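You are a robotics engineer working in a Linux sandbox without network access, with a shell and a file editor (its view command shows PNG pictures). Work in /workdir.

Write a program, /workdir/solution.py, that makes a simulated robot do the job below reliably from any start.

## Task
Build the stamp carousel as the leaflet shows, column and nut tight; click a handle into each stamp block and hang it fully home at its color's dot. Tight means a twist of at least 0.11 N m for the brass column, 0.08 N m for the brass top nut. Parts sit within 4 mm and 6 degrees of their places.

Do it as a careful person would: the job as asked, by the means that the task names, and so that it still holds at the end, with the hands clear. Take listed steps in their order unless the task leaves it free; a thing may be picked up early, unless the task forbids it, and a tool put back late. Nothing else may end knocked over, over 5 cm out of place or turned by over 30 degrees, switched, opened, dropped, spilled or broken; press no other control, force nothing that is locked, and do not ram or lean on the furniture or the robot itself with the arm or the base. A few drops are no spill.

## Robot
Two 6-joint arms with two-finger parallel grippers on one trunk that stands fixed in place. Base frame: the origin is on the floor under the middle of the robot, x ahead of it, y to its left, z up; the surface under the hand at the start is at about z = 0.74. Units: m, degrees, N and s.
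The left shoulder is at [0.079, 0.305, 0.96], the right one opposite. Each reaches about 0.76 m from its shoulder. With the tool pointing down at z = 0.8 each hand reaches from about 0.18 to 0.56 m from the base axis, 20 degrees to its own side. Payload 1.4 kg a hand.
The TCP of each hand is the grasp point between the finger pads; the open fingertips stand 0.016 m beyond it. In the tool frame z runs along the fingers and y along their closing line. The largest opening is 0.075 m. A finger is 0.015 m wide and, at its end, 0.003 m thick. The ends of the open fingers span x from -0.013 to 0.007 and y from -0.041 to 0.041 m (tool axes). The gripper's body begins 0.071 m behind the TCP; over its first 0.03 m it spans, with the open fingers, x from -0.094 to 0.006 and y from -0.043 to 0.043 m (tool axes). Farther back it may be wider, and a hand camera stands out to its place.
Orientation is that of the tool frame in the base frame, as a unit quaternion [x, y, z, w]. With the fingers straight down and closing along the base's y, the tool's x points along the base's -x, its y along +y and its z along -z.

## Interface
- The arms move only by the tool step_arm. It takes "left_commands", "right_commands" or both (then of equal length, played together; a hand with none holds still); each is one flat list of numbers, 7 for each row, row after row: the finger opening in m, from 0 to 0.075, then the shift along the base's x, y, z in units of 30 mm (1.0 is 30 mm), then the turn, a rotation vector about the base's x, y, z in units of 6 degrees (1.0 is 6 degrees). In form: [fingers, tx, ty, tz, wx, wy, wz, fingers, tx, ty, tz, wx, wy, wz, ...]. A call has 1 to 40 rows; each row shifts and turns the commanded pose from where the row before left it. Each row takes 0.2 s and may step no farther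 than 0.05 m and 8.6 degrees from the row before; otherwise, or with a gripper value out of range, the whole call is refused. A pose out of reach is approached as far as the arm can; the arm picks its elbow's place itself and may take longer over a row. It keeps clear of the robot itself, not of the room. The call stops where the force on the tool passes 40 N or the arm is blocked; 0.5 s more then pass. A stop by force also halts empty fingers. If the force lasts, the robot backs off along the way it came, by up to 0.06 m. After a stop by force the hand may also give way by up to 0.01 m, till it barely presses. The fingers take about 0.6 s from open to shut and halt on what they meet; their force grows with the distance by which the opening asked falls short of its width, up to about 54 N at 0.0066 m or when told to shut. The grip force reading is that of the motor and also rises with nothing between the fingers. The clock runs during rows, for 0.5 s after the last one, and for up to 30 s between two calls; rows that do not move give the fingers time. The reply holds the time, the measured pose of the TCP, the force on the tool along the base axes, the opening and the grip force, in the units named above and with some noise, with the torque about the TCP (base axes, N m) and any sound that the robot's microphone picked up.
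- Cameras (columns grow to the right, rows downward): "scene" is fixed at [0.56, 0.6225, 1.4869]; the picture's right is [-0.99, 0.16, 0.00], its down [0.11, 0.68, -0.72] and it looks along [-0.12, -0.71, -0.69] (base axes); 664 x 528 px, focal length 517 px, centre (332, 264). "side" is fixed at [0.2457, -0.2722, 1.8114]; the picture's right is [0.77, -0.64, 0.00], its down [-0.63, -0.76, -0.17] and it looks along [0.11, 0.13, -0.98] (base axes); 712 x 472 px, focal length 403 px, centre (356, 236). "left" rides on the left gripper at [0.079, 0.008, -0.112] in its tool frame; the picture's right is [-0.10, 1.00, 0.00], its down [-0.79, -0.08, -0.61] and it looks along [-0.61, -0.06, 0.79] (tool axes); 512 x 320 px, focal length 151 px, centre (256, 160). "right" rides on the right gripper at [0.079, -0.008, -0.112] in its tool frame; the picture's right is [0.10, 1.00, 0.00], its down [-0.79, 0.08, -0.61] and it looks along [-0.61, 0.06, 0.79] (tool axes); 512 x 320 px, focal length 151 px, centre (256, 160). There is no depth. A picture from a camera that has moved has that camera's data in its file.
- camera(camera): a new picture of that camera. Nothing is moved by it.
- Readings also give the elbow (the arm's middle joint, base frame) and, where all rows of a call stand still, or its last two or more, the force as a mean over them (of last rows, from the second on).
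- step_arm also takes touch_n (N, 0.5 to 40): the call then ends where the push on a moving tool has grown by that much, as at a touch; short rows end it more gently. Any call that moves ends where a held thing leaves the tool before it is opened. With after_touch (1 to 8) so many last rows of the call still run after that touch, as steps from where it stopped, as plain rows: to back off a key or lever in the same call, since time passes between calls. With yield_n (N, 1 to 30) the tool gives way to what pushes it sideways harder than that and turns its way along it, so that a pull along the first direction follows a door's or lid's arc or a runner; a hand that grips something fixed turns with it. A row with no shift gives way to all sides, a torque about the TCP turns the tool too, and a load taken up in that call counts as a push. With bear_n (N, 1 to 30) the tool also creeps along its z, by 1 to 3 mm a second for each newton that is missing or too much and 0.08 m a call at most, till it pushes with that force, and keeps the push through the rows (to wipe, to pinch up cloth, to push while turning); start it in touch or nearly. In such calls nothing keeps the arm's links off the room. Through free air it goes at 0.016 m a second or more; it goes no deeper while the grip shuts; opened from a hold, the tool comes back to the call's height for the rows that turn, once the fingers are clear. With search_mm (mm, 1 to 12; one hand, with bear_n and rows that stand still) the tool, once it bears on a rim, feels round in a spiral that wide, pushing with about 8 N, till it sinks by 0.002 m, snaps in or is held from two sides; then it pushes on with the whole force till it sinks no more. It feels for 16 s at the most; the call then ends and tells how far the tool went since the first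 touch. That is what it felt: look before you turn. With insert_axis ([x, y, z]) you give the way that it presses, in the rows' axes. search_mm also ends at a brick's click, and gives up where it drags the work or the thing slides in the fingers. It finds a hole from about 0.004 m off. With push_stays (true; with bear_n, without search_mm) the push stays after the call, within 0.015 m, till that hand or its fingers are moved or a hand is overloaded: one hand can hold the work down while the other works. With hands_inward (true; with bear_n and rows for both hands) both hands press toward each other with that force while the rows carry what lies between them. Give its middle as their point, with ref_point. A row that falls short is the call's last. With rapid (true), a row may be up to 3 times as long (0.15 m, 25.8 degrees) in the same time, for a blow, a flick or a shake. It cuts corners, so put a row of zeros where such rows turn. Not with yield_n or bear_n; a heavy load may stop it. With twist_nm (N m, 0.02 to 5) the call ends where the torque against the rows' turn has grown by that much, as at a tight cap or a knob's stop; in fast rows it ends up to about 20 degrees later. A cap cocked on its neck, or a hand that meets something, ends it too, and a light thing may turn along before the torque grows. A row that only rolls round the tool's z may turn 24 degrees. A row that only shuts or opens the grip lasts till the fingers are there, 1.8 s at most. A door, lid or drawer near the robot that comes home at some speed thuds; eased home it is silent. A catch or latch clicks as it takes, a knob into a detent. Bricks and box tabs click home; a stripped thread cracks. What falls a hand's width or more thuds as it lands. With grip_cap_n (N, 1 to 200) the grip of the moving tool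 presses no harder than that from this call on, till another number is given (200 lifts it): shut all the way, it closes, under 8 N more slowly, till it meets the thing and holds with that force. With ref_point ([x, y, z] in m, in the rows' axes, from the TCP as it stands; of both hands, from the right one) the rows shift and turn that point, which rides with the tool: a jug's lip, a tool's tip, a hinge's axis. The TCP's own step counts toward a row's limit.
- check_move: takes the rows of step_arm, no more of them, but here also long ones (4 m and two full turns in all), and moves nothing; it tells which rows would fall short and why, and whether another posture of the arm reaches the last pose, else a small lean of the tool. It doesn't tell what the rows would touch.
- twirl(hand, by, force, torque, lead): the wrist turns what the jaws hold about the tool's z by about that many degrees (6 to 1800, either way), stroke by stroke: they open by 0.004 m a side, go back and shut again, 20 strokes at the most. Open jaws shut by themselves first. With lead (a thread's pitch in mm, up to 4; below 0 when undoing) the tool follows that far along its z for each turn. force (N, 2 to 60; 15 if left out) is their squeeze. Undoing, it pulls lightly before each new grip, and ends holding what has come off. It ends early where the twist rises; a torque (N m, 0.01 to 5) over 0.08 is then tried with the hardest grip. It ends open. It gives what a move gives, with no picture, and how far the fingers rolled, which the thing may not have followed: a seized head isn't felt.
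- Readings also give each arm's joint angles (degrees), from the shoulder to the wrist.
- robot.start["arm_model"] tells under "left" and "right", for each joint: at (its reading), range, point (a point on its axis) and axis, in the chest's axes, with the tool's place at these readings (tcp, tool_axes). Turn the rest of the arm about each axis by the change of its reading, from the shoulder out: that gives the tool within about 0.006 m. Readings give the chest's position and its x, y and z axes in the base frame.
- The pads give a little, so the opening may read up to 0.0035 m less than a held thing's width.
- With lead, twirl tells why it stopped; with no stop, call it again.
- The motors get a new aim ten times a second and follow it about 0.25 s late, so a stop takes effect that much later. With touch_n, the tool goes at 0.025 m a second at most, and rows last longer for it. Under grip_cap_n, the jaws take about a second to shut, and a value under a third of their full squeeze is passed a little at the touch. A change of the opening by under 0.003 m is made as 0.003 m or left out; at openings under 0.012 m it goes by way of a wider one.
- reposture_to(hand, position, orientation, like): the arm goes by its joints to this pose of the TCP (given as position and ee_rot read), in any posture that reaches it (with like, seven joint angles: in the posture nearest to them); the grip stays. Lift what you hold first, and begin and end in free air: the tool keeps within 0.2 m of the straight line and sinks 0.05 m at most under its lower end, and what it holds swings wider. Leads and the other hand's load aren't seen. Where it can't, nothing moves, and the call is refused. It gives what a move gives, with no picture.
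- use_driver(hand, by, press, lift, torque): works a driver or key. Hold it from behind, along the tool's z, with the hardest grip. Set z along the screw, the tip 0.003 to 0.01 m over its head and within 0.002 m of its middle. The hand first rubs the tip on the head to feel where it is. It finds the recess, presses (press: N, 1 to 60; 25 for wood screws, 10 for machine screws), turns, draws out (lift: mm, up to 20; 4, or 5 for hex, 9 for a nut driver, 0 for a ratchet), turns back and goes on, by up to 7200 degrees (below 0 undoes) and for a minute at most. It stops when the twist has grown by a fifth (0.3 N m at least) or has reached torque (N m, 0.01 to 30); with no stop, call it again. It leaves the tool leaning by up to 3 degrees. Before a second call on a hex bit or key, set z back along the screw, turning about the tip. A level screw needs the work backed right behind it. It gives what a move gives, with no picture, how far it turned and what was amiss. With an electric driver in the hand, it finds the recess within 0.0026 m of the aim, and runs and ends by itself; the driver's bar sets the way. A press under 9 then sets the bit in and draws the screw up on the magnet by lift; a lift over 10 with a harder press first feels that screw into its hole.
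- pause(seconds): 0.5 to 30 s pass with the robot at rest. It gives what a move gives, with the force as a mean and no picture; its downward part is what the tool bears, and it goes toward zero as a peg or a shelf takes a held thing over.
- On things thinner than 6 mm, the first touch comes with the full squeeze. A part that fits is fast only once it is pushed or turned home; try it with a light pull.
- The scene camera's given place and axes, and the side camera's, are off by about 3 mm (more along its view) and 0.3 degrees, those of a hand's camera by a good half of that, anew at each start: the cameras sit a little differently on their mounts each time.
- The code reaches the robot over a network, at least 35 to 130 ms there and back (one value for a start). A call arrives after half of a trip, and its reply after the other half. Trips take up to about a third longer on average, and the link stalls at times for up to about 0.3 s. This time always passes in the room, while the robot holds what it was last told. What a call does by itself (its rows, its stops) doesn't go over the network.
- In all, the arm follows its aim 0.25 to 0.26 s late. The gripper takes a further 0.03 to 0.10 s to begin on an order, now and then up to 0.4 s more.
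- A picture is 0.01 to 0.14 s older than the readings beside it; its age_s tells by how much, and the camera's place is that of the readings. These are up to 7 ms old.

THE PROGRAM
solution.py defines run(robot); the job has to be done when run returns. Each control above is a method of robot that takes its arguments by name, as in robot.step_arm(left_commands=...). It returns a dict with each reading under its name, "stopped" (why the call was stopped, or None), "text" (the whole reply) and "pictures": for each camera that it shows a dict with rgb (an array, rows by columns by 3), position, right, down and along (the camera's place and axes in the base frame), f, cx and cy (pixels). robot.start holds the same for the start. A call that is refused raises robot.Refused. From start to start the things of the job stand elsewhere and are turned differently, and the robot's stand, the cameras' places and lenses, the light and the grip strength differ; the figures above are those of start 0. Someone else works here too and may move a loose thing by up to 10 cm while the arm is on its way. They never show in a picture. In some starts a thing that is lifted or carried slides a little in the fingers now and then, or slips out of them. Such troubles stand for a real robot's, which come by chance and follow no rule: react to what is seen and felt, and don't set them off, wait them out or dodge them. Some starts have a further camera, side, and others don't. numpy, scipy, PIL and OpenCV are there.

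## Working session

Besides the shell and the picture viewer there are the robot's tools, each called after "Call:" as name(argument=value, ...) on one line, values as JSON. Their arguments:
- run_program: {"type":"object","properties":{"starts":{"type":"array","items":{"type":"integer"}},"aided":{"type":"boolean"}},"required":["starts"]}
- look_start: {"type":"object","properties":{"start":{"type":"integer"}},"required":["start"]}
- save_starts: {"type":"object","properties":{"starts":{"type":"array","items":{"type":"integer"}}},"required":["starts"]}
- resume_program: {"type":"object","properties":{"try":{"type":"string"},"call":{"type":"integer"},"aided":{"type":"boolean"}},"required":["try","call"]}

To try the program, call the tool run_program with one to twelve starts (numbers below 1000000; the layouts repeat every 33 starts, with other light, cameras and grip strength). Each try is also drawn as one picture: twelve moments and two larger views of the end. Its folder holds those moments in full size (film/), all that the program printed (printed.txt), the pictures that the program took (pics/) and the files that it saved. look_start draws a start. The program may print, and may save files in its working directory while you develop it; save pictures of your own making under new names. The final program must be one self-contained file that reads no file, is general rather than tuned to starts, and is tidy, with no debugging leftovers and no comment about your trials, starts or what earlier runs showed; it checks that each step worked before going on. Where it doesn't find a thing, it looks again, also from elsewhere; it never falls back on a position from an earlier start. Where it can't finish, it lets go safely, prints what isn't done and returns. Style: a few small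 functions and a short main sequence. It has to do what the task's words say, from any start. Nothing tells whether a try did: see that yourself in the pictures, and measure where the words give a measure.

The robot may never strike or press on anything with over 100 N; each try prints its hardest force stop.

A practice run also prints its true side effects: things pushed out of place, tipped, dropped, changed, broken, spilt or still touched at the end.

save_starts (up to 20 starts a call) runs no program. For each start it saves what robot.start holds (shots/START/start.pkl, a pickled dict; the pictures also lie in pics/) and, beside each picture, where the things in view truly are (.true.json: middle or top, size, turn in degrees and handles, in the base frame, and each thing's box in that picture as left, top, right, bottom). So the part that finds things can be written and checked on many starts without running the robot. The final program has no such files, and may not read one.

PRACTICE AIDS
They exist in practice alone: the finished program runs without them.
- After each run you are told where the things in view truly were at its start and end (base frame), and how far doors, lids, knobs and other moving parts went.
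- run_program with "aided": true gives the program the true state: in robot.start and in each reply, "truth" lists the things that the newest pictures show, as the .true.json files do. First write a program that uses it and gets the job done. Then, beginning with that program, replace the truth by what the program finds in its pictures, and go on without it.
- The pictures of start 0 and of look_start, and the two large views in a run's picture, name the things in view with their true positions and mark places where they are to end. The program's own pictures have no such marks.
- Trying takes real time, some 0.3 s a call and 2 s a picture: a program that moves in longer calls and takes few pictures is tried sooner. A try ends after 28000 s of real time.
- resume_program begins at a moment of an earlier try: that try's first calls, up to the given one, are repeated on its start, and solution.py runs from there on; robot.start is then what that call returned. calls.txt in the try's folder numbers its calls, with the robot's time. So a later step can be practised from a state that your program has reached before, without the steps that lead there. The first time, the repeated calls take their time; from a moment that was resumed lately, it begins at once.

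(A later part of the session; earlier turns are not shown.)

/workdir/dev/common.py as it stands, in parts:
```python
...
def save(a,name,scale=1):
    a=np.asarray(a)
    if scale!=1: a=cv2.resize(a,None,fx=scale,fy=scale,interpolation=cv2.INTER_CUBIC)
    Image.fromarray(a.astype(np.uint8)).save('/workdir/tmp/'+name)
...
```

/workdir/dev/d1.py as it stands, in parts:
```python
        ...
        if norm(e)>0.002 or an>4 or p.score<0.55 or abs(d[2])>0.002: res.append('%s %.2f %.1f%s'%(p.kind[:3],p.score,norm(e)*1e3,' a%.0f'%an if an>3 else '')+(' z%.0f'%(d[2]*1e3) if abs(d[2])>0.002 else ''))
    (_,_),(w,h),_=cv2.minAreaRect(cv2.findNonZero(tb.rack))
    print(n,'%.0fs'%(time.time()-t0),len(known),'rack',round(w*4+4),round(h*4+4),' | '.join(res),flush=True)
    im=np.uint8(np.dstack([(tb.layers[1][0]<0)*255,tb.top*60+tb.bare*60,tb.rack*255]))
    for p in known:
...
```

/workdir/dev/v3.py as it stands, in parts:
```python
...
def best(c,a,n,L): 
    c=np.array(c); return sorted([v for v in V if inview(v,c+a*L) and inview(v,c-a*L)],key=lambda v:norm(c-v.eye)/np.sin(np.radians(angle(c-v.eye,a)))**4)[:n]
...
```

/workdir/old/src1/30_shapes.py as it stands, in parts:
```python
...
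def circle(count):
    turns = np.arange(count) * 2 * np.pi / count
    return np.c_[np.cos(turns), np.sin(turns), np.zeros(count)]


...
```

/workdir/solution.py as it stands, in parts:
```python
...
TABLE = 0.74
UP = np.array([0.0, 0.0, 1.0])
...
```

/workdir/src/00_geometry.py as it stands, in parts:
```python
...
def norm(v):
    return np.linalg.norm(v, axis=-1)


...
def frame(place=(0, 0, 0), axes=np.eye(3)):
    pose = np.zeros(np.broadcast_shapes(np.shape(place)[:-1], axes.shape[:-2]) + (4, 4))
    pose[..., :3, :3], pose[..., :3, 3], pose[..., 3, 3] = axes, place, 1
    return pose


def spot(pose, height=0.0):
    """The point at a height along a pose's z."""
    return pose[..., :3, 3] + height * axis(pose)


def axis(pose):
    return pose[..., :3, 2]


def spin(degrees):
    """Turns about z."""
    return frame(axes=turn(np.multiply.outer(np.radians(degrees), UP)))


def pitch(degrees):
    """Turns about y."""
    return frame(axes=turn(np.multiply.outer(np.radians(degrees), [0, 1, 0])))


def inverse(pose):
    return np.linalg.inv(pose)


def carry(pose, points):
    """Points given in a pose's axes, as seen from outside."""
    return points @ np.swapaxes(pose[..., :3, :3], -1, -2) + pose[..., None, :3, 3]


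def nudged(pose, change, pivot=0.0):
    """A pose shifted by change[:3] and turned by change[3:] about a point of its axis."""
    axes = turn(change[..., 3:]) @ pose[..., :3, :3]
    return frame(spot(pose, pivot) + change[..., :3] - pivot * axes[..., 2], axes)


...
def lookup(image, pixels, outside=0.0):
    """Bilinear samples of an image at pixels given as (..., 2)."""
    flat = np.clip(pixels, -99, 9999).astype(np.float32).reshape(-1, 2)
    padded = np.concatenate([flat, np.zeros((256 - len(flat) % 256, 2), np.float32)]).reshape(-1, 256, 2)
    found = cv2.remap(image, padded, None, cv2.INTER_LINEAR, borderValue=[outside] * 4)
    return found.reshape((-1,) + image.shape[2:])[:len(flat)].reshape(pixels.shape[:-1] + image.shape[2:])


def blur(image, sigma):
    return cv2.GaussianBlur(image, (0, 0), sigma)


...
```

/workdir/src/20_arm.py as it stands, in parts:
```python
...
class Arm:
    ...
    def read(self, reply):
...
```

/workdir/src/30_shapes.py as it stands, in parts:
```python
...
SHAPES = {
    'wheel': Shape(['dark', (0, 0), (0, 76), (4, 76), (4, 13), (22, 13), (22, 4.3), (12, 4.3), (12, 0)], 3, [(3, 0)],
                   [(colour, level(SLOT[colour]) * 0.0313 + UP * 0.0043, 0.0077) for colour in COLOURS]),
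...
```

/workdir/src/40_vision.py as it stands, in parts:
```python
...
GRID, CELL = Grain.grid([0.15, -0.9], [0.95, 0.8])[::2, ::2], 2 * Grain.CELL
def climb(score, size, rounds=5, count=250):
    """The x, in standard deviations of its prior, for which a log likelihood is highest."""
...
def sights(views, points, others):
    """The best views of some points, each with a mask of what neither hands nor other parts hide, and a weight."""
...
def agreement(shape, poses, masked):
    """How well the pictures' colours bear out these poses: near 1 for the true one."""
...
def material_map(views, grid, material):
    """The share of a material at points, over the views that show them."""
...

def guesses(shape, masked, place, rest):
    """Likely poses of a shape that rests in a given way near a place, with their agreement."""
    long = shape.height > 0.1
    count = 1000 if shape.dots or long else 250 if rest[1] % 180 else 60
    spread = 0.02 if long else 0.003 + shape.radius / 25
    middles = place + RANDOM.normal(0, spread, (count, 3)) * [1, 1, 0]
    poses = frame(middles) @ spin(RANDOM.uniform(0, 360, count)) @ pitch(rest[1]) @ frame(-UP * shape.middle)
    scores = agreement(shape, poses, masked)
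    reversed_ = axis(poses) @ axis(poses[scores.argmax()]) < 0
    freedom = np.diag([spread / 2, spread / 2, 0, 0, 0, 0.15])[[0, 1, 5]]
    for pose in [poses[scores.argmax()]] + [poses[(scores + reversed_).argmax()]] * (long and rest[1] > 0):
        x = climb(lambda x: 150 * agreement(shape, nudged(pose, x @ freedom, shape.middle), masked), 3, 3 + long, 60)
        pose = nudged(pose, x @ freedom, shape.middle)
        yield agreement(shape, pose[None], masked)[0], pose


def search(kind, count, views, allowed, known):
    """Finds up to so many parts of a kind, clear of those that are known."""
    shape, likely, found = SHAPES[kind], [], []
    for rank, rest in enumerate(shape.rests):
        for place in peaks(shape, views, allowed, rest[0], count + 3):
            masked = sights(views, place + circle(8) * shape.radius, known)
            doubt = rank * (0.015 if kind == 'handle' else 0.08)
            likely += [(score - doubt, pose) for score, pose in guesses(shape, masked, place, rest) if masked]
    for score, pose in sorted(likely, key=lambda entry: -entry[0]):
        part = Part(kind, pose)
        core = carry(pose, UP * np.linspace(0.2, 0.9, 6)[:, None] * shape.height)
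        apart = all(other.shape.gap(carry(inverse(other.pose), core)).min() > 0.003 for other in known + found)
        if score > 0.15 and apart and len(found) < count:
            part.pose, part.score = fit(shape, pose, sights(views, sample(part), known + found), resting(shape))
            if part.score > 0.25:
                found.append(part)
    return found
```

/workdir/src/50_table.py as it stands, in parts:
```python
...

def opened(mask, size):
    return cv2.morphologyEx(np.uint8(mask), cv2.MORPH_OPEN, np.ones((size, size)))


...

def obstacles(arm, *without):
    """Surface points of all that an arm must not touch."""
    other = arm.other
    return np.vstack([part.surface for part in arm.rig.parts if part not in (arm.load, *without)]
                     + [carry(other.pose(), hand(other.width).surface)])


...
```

View /workdir/tmp/d1.png

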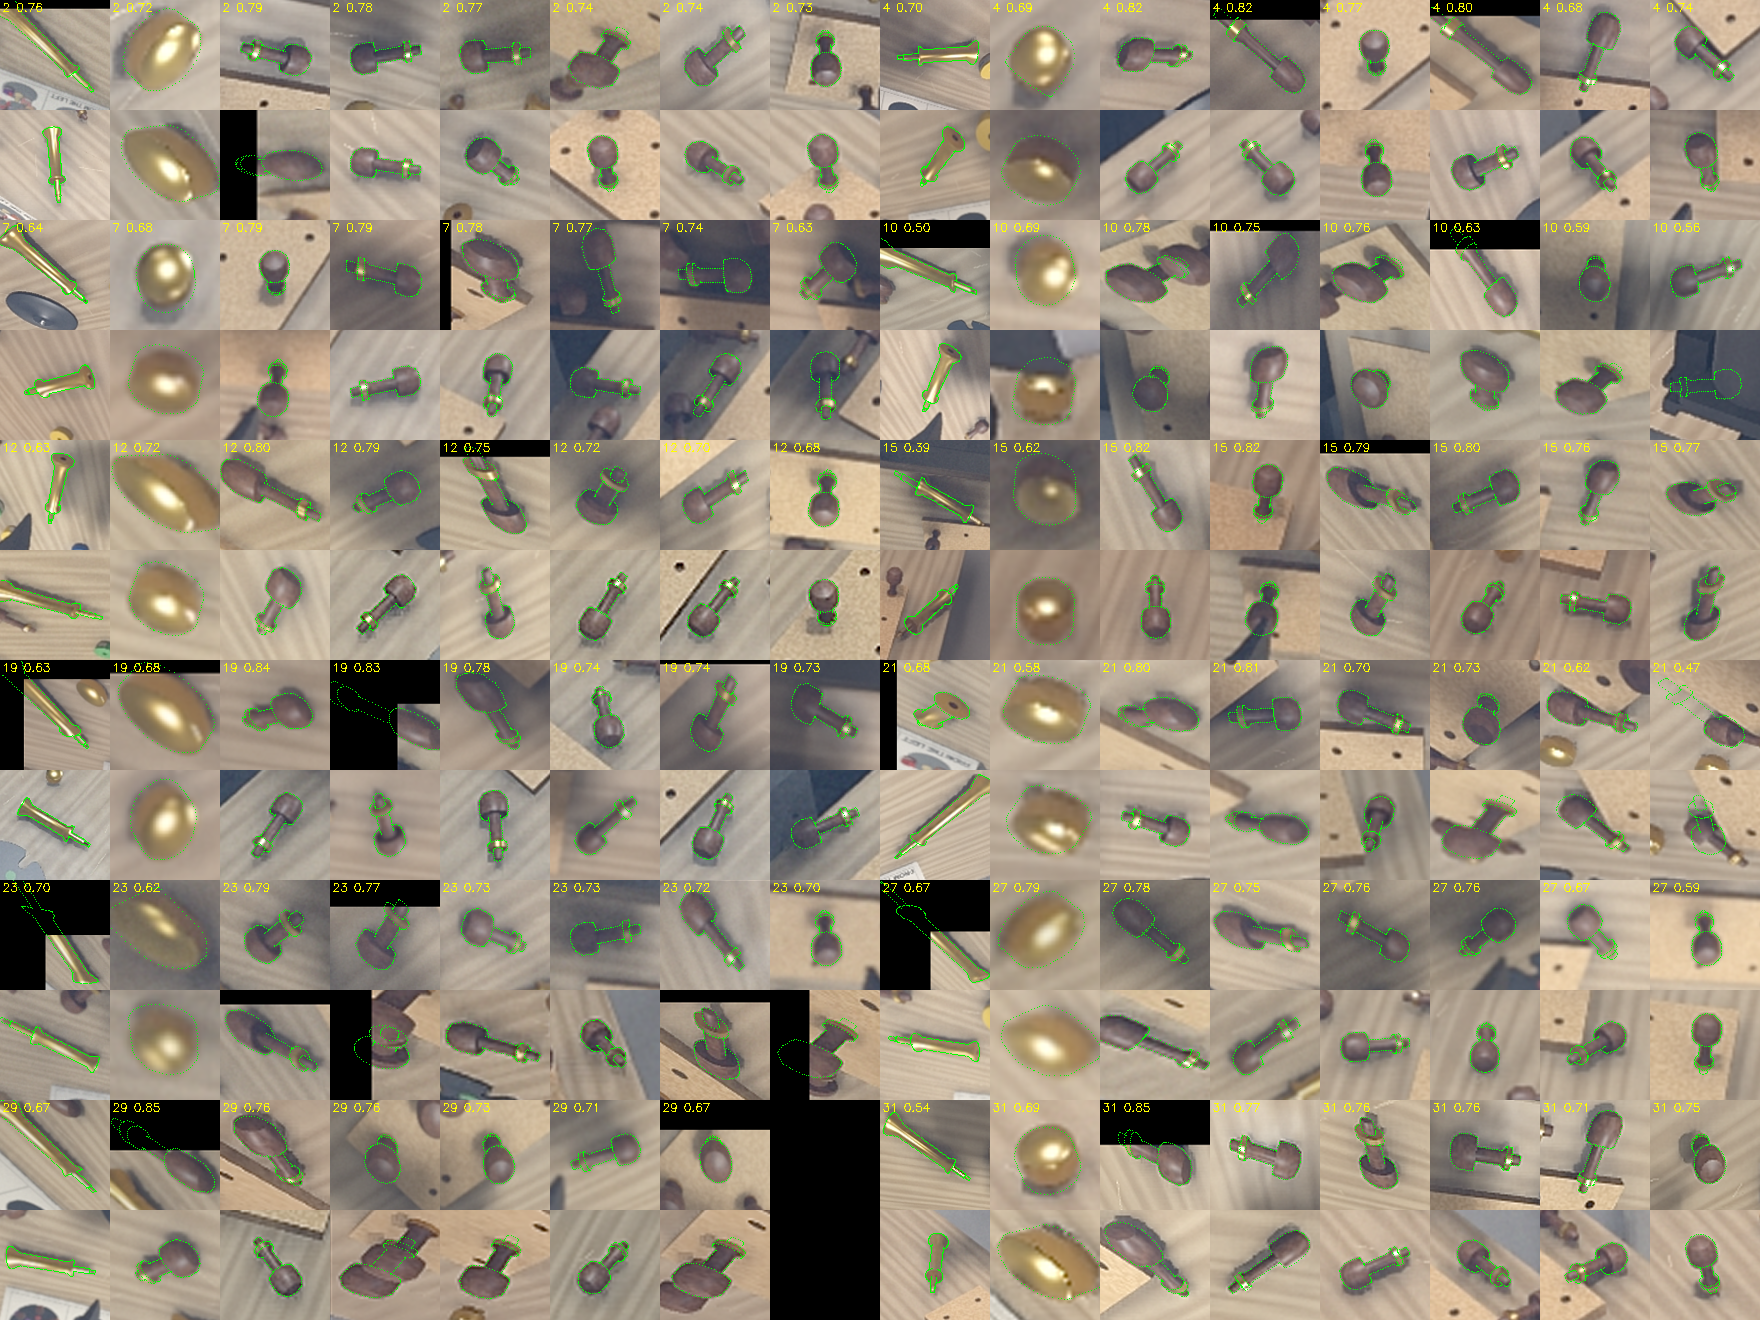

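```bash
cd /workdir; python - <<'E'
p='/workdir/src/40_vision.py'; s=open(p).read()
s=s.replace('''    reversed_ = axis(poses) @ axis(poses[scores.argmax()]) < 0
''','''    best = [scores.argmax()]
    if long and rest[1]:
        best.append((scores + (axis(poses) @ axis(poses[best[0]]) < 0)).argmax())       # end for end
''').replace("for pose in [poses[scores.argmax()]] + [poses[(scores + reversed_).argmax()]] * (long and rest[1] > 0):","for pose in poses[best]:")
open(p,'w').write(s)
E
cd dev; (python d1.py a 2 4 7 10 12 15 > /tmp/a.txt 2>&1 &) ; python d1.py b 19 21 23 27 29 31 > /tmp/b.txt 2>&1; sleep 8; cat /tmp/a.txt /tmp/b.txt; python -c "
from common import *
save(np.vstack([np.array(Image.open('/workdir/tmp/d1_%s.png'%k)) for k in 'ab']),'d1.png'); print(Image.open('/workdir/tmp/d1.png').size)"
```

```text
2 13s 16 rack 100 164 
4 15s 16 rack 100 164 
7 12s 16 rack 104 160 nut 0.66 0.4 z2
10 15s 16 rack 46 104 yel 0.49 0.3 | col 0.48 0.2 | nut 0.69 1.4 a90 | han 0.54 0.2
12 15s 16 rack 100 80 han 0.62 1.4 a9 z3
15 15s 16 rack 104 160 MISS foot [0.592 0.001 0.755] tilt 0 | MISS wheel [ 0.712 -0.341  0.751] tilt 0 | col 0.43 0.8 | nut 0.57 2.1
19 14s 16 rack 100 160 
21 14s 16 rack 104 160 nut 0.55 1.9 | han 0.69 1.2 a5
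23 14s 16 rack 100 76 MISS handle [ 0.406 -0.389  0.752] tilt 90
27 15s 16 rack 112 128 
29 15s 16 rack 104 160 nut 0.73 3.3 a90
31 14s 16 rack 100 164 col 0.53 0.4 | han 0.72 0.7 z3
(1278, 800)
```

View /workdir/tmp/d1.png

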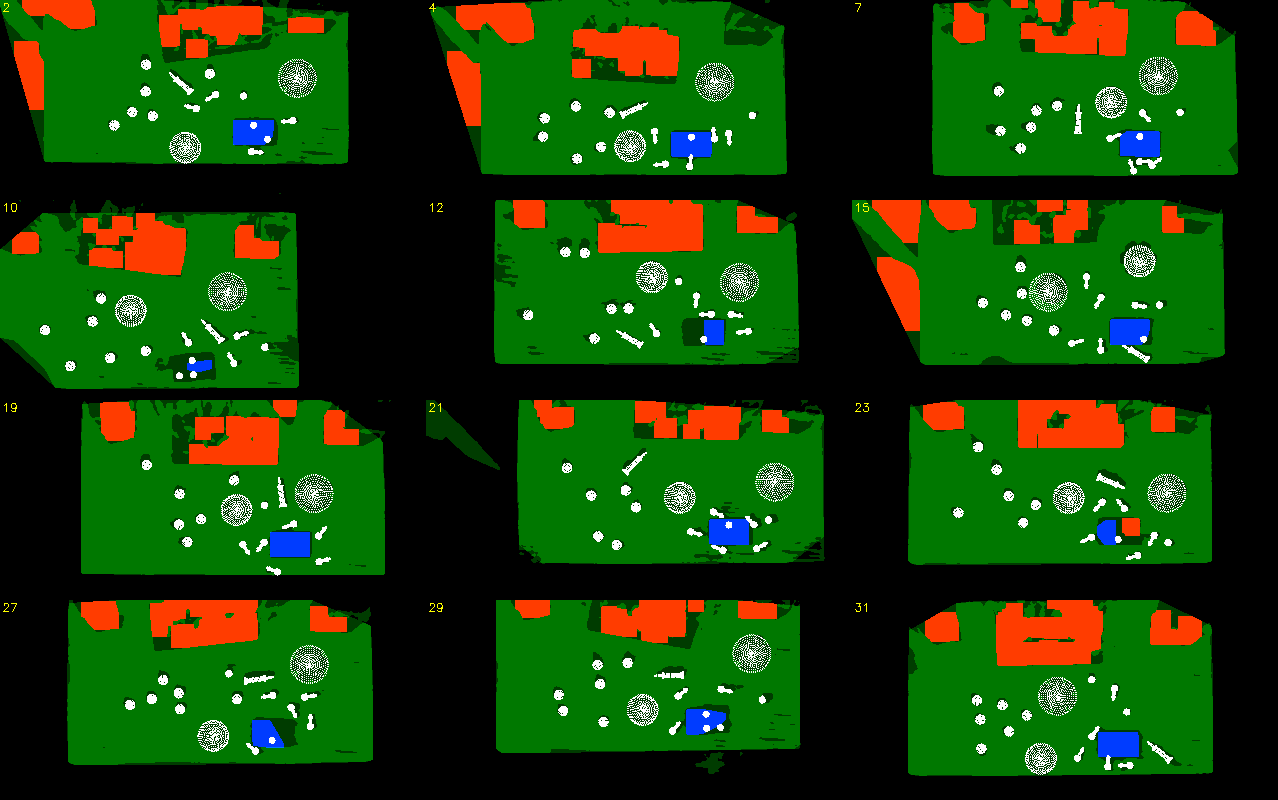

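```bash
cd /workdir; python - <<'E'
p='/workdir/src/40_vision.py'; s=open(p).read()
a=s.index('def guesses'); b=s.index('def search')
s=s[:a]+'''def guess(shape, masked, place, rest):
    """The best pose of a shape that rests in a given way near a place, and its agreement."""
    long = shape.height > 0.1
    count = 500 if shape.dots or long else 150 if rest[1] % 180 else 40
    spread, best = 0.02 if long else 0.003 + shape.radius / 15, (-1.0, None)
    for scale in (1.0, 0.5) + (1.0, 1.0) * long:
        middles = place + RANDOM.normal(0, spread * scale, (count, 3)) * [1, 1, 0]
        poses = frame(middles) @ spin(RANDOM.uniform(0, 360, count)) @ pitch(rest[1]) @ frame(-UP * shape.middle)
        start = poses[agreement(shape, poses, masked).argmax()]
        moved = lambda x: nudged(start, x @ np.diag([spread / 2, spread / 2, 0, 0, 0, 0.15])[[0, 1, 5]], shape.middle)
        pose = moved(climb(lambda x: 150 * agreement(shape, moved(x), masked), 3, 3, 50))
        best = max(best, (agreement(shape, pose[None], masked)[0], pose), key=lambda entry: entry[0])
        place = spot(best[1], shape.middle)
        if best[0] < 0.12:
            break
    return best


'''+s[b:]
s=s.replace('''            masked = sights(views, place + circle(8) * shape.radius, known)
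            doubt = rank * (0.015 if kind == 'handle' else 0.08)
            likely += [(score - doubt, pose) for score, pose in guesses(shape, masked, place, rest) if masked]
''','''            score, pose = guess(shape, sights(views, place + circle(8) * shape.radius, known), place, rest)
            likely.append((score - rank * (0.015 if kind == 'handle' else 0.2), pose))
''')
s=s.replace("if score > 0.15 and apart","if score > 0.1 and apart")
open(p,'w').write(s)
p='/workdir/src/30_shapes.py'; s=open(p).read()
L=s.split('\n'); i=[k for k,l in enumerate(L) if l.startswith("    'wheel': Shape")][0]
L[i:i+3]=[L[i+2],L[i],L[i+1]]; open(p,'w').write('\n'.join(L))
p='/workdir/src/50_table.py'; s=open(p).read()
a=s.index('def opened'); b=s.index('def obstacles')
s=s[:a]+'''def patches(mask, size):
    """The convex hulls of a mask's patches that are so many cells wide, the largest first."""
    wide = cv2.morphologyEx(np.uint8(mask), cv2.MORPH_OPEN, np.ones((size, size)))
    outlines = cv2.findContours(wide, cv2.RETR_EXTERNAL, cv2.CHAIN_APPROX_SIMPLE)[0]
    return [cv2.fillConvexPoly(np.zeros_like(wide), cv2.convexHull(outline), 1)
            for outline in sorted(outlines, key=cv2.contourArea, reverse=True)]


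def distance_map(mask):
    return (cv2.distanceTransform(np.uint8(mask == 0), cv2.DIST_L2, 5) - 0.5) * CELL


def on_map(image, points, outside):
    return lookup(image, ((points[..., :2] - GRID[0, 0, :2]) / CELL)[..., ::-1], outside)


class Table:
    """The table's top, the cork rack on it, and large things that are no parts."""
    RACK = np.array([0.05, 0.0825, 0.015])      # its corner from the middle of its underside

    def __init__(self, views):
        self.bare = blur(material_map(views, GRID, 'wood'), 1) > 0.58
        self.top = (patches(self.bare, 7) or [np.uint8(self.bare)])[0]
        self.edge, self.clutter = distance_map(1 - self.top), np.ones_like(self.top, np.float32)
        cork = material_map(views, GRID + UP * self.RACK, 'cork') * self.top
        place = GRID.reshape(-1, 3)[blur(cork, 9).argmax()]
        rim = np.array([[x, y, 0] for x, y in product(np.linspace(-1, 1, 15), repeat=2) if max(abs(x), abs(y)) == 1])
        inner, outer = [np.vstack([rim * (self.RACK + side * far) for far in (0.003, 0.008, 0.02)]) for side in (-1, 1)]
        placed = lambda x: nudged(frame(place), x @ np.diag([0.012, 0.02, 0, 0, 0, 0.5])[[0, 1, 5]])
        contrast = lambda poses: (on_map(cork, carry(poses, inner), 0.0) - on_map(cork, carry(poses, outer), 0.0)).sum(1)
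        self.rack = placed(climb(lambda x: 5 * contrast(placed(x)), 3, 8))

    def note_clutter(self, parts):
        covered = (self.top > self.bare) & (self.rack_gap(GRID) > 0.02)
        for part in parts:
            covered &= norm((GRID - part.middle)[..., :2]) > part.shape.radius + 0.025
        self.clutter = distance_map(sum(patches(covered, 13), 0 * self.top))

    def rack_gap(self, points):
        return (np.abs(carry(inverse(self.rack), points)) - self.RACK).max(-1)

    def gap(self, points):
        """How far points stay from the rack and the clutter."""
        return np.minimum(self.rack_gap(points), np.maximum(on_map(self.clutter, points, 1.0), points[..., 2] - TABLE - 0.3))


'''+s[b:]
open(p,'w').write(s)
p='/workdir/dev/d1.py'; s=open(p).read()
s=s.replace("    (_,_),(w,h),_=cv2.minAreaRect(cv2.findNonZero(tb.rack))\n","").replace("'rack',round(w*4+4),round(h*4+4),","").replace("(tb.layers[1][0]<0)*255","(tb.clutter<0)*255").replace("tb.rack*255","(tb.rack_gap(GRID)<0)*160")
open(p,'w').write(s)
E
cd dev; (python d1.py a 2 4 7 10 12 15 > /tmp/a.txt 2>&1 &) ; python d1.py b 19 21 23 27 29 31 > /tmp/b.txt 2>&1; sleep 12; cat /tmp/a.txt /tmp/b.txt; python -c "
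from common import *
save(np.vstack([np.array(Image.open('/workdir/tmp/d1_%s.png'%k)) for k in 'ab']),'d1.png')"
```

```text
Traceback (most recent call last):
  File "/workdir/dev/d1.py", line 7, in <module>
    if 'stamp' not in k: known+=search(k,6 if k=='handle' else 1,vs,tb.top,known)
                                ~~~~~~^^^^^^^^^^^^^^^^^^^^^^^^^^^^^^^^^^^^^^^^^^^
  File "/workdir/src/40_vision.py", line 150, in search
    score, pose = guess(shape, sights(views, place + circle(8) * shape.radius, known), place, rest)
                  ~~~~~^^^^^^^^^^^^^^^^^^^^^^^^^^^^^^^^^^^^^^^^^^^^^^^^^^^^^^^^^^^^^^^^^^^^^^^^^^^^
  File "/workdir/src/40_vision.py", line 132, in guess
    for scale in (1.0, 0.5) + (1.0, 1.0) * long:
                              ~~~~~~~~~~~^~~~~~
TypeError: can't multiply sequence by non-int of type 'numpy.bool'
Traceback (most recent call last):
  File "/workdir/dev/d1.py", line 7, in <module>
    if 'stamp' not in k: known+=search(k,6 if k=='handle' else 1,vs,tb.top,known)
                                ~~~~~~^^^^^^^^^^^^^^^^^^^^^^^^^^^^^^^^^^^^^^^^^^^
  File "/workdir/src/40_vision.py", line 150, in search
    score, pose = guess(shape, sights(views, place + circle(8) * shape.radius, known), place, rest)
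                  ~~~~~^^^^^^^^^^^^^^^^^^^^^^^^^^^^^^^^^^^^^^^^^^^^^^^^^^^^^^^^^^^^^^^^^^^^^^^^^^^^
  File "/workdir/src/40_vision.py", line 132, in guess
    for scale in (1.0, 0.5) + (1.0, 1.0) * long:
                              ~~~~~~~~~~~^~~~~~
TypeError: can't multiply sequence by non-int of type 'numpy.bool'
```

View /workdir/tmp/d1.png

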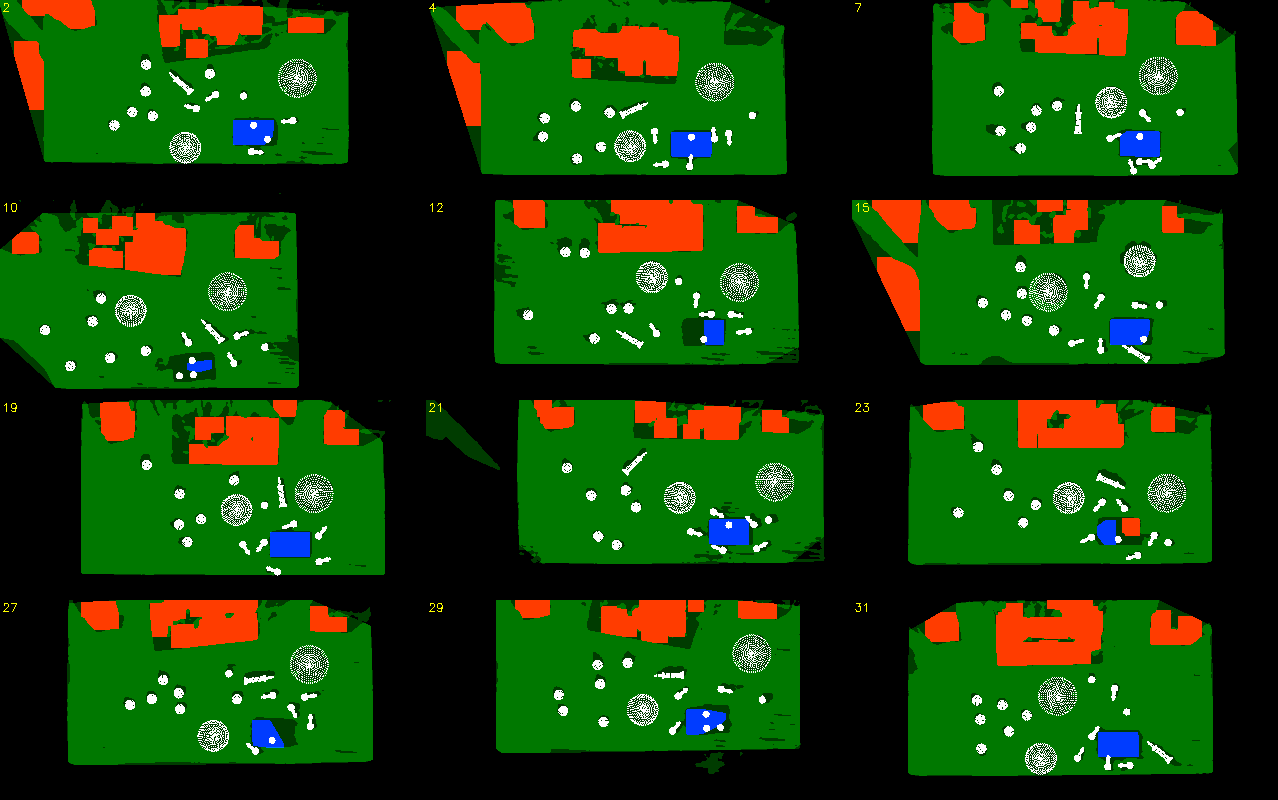

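```bash
cd /workdir; sed -i 's/for scale in (1.0, 0.5) + (1.0, 1.0) \* long:/for scale in (1.0, 0.5, 1.0, 1.0) if long else (1.0, 0.5):/' src/40_vision.py
cd dev; (python d1.py a 2 4 7 10 12 15 > /tmp/a.txt 2>&1 &) ; python d1.py b 19 21 23 27 29 31 > /tmp/b.txt 2>&1; sleep 12; cat /tmp/a.txt /tmp/b.txt; python -c "
from common import *
save(np.vstack([np.array(Image.open('/workdir/tmp/d1_%s.png'%k)) for k in 'ab']),'d1.png')"
```

```text
2 19s 16 
4 20s 16 
7 14s 16 MISS handle [ 0.298 -0.412  0.752] tilt 90
10 14s 16 yel 0.51 0.4 | col 0.50 0.2 | han 0.53 0.6
12 15s 16 
15 13s 16 col 0.42 0.6
19 19s 16 
21 19s 16 nut 0.57 2.3 | han 0.69 1.2 a5
23 16s 16 
27 15s 16 
29 16s 16 nut 0.69 2.2
31 14s 16 col 0.54 0.4 | han 0.72 0.5 z3
```

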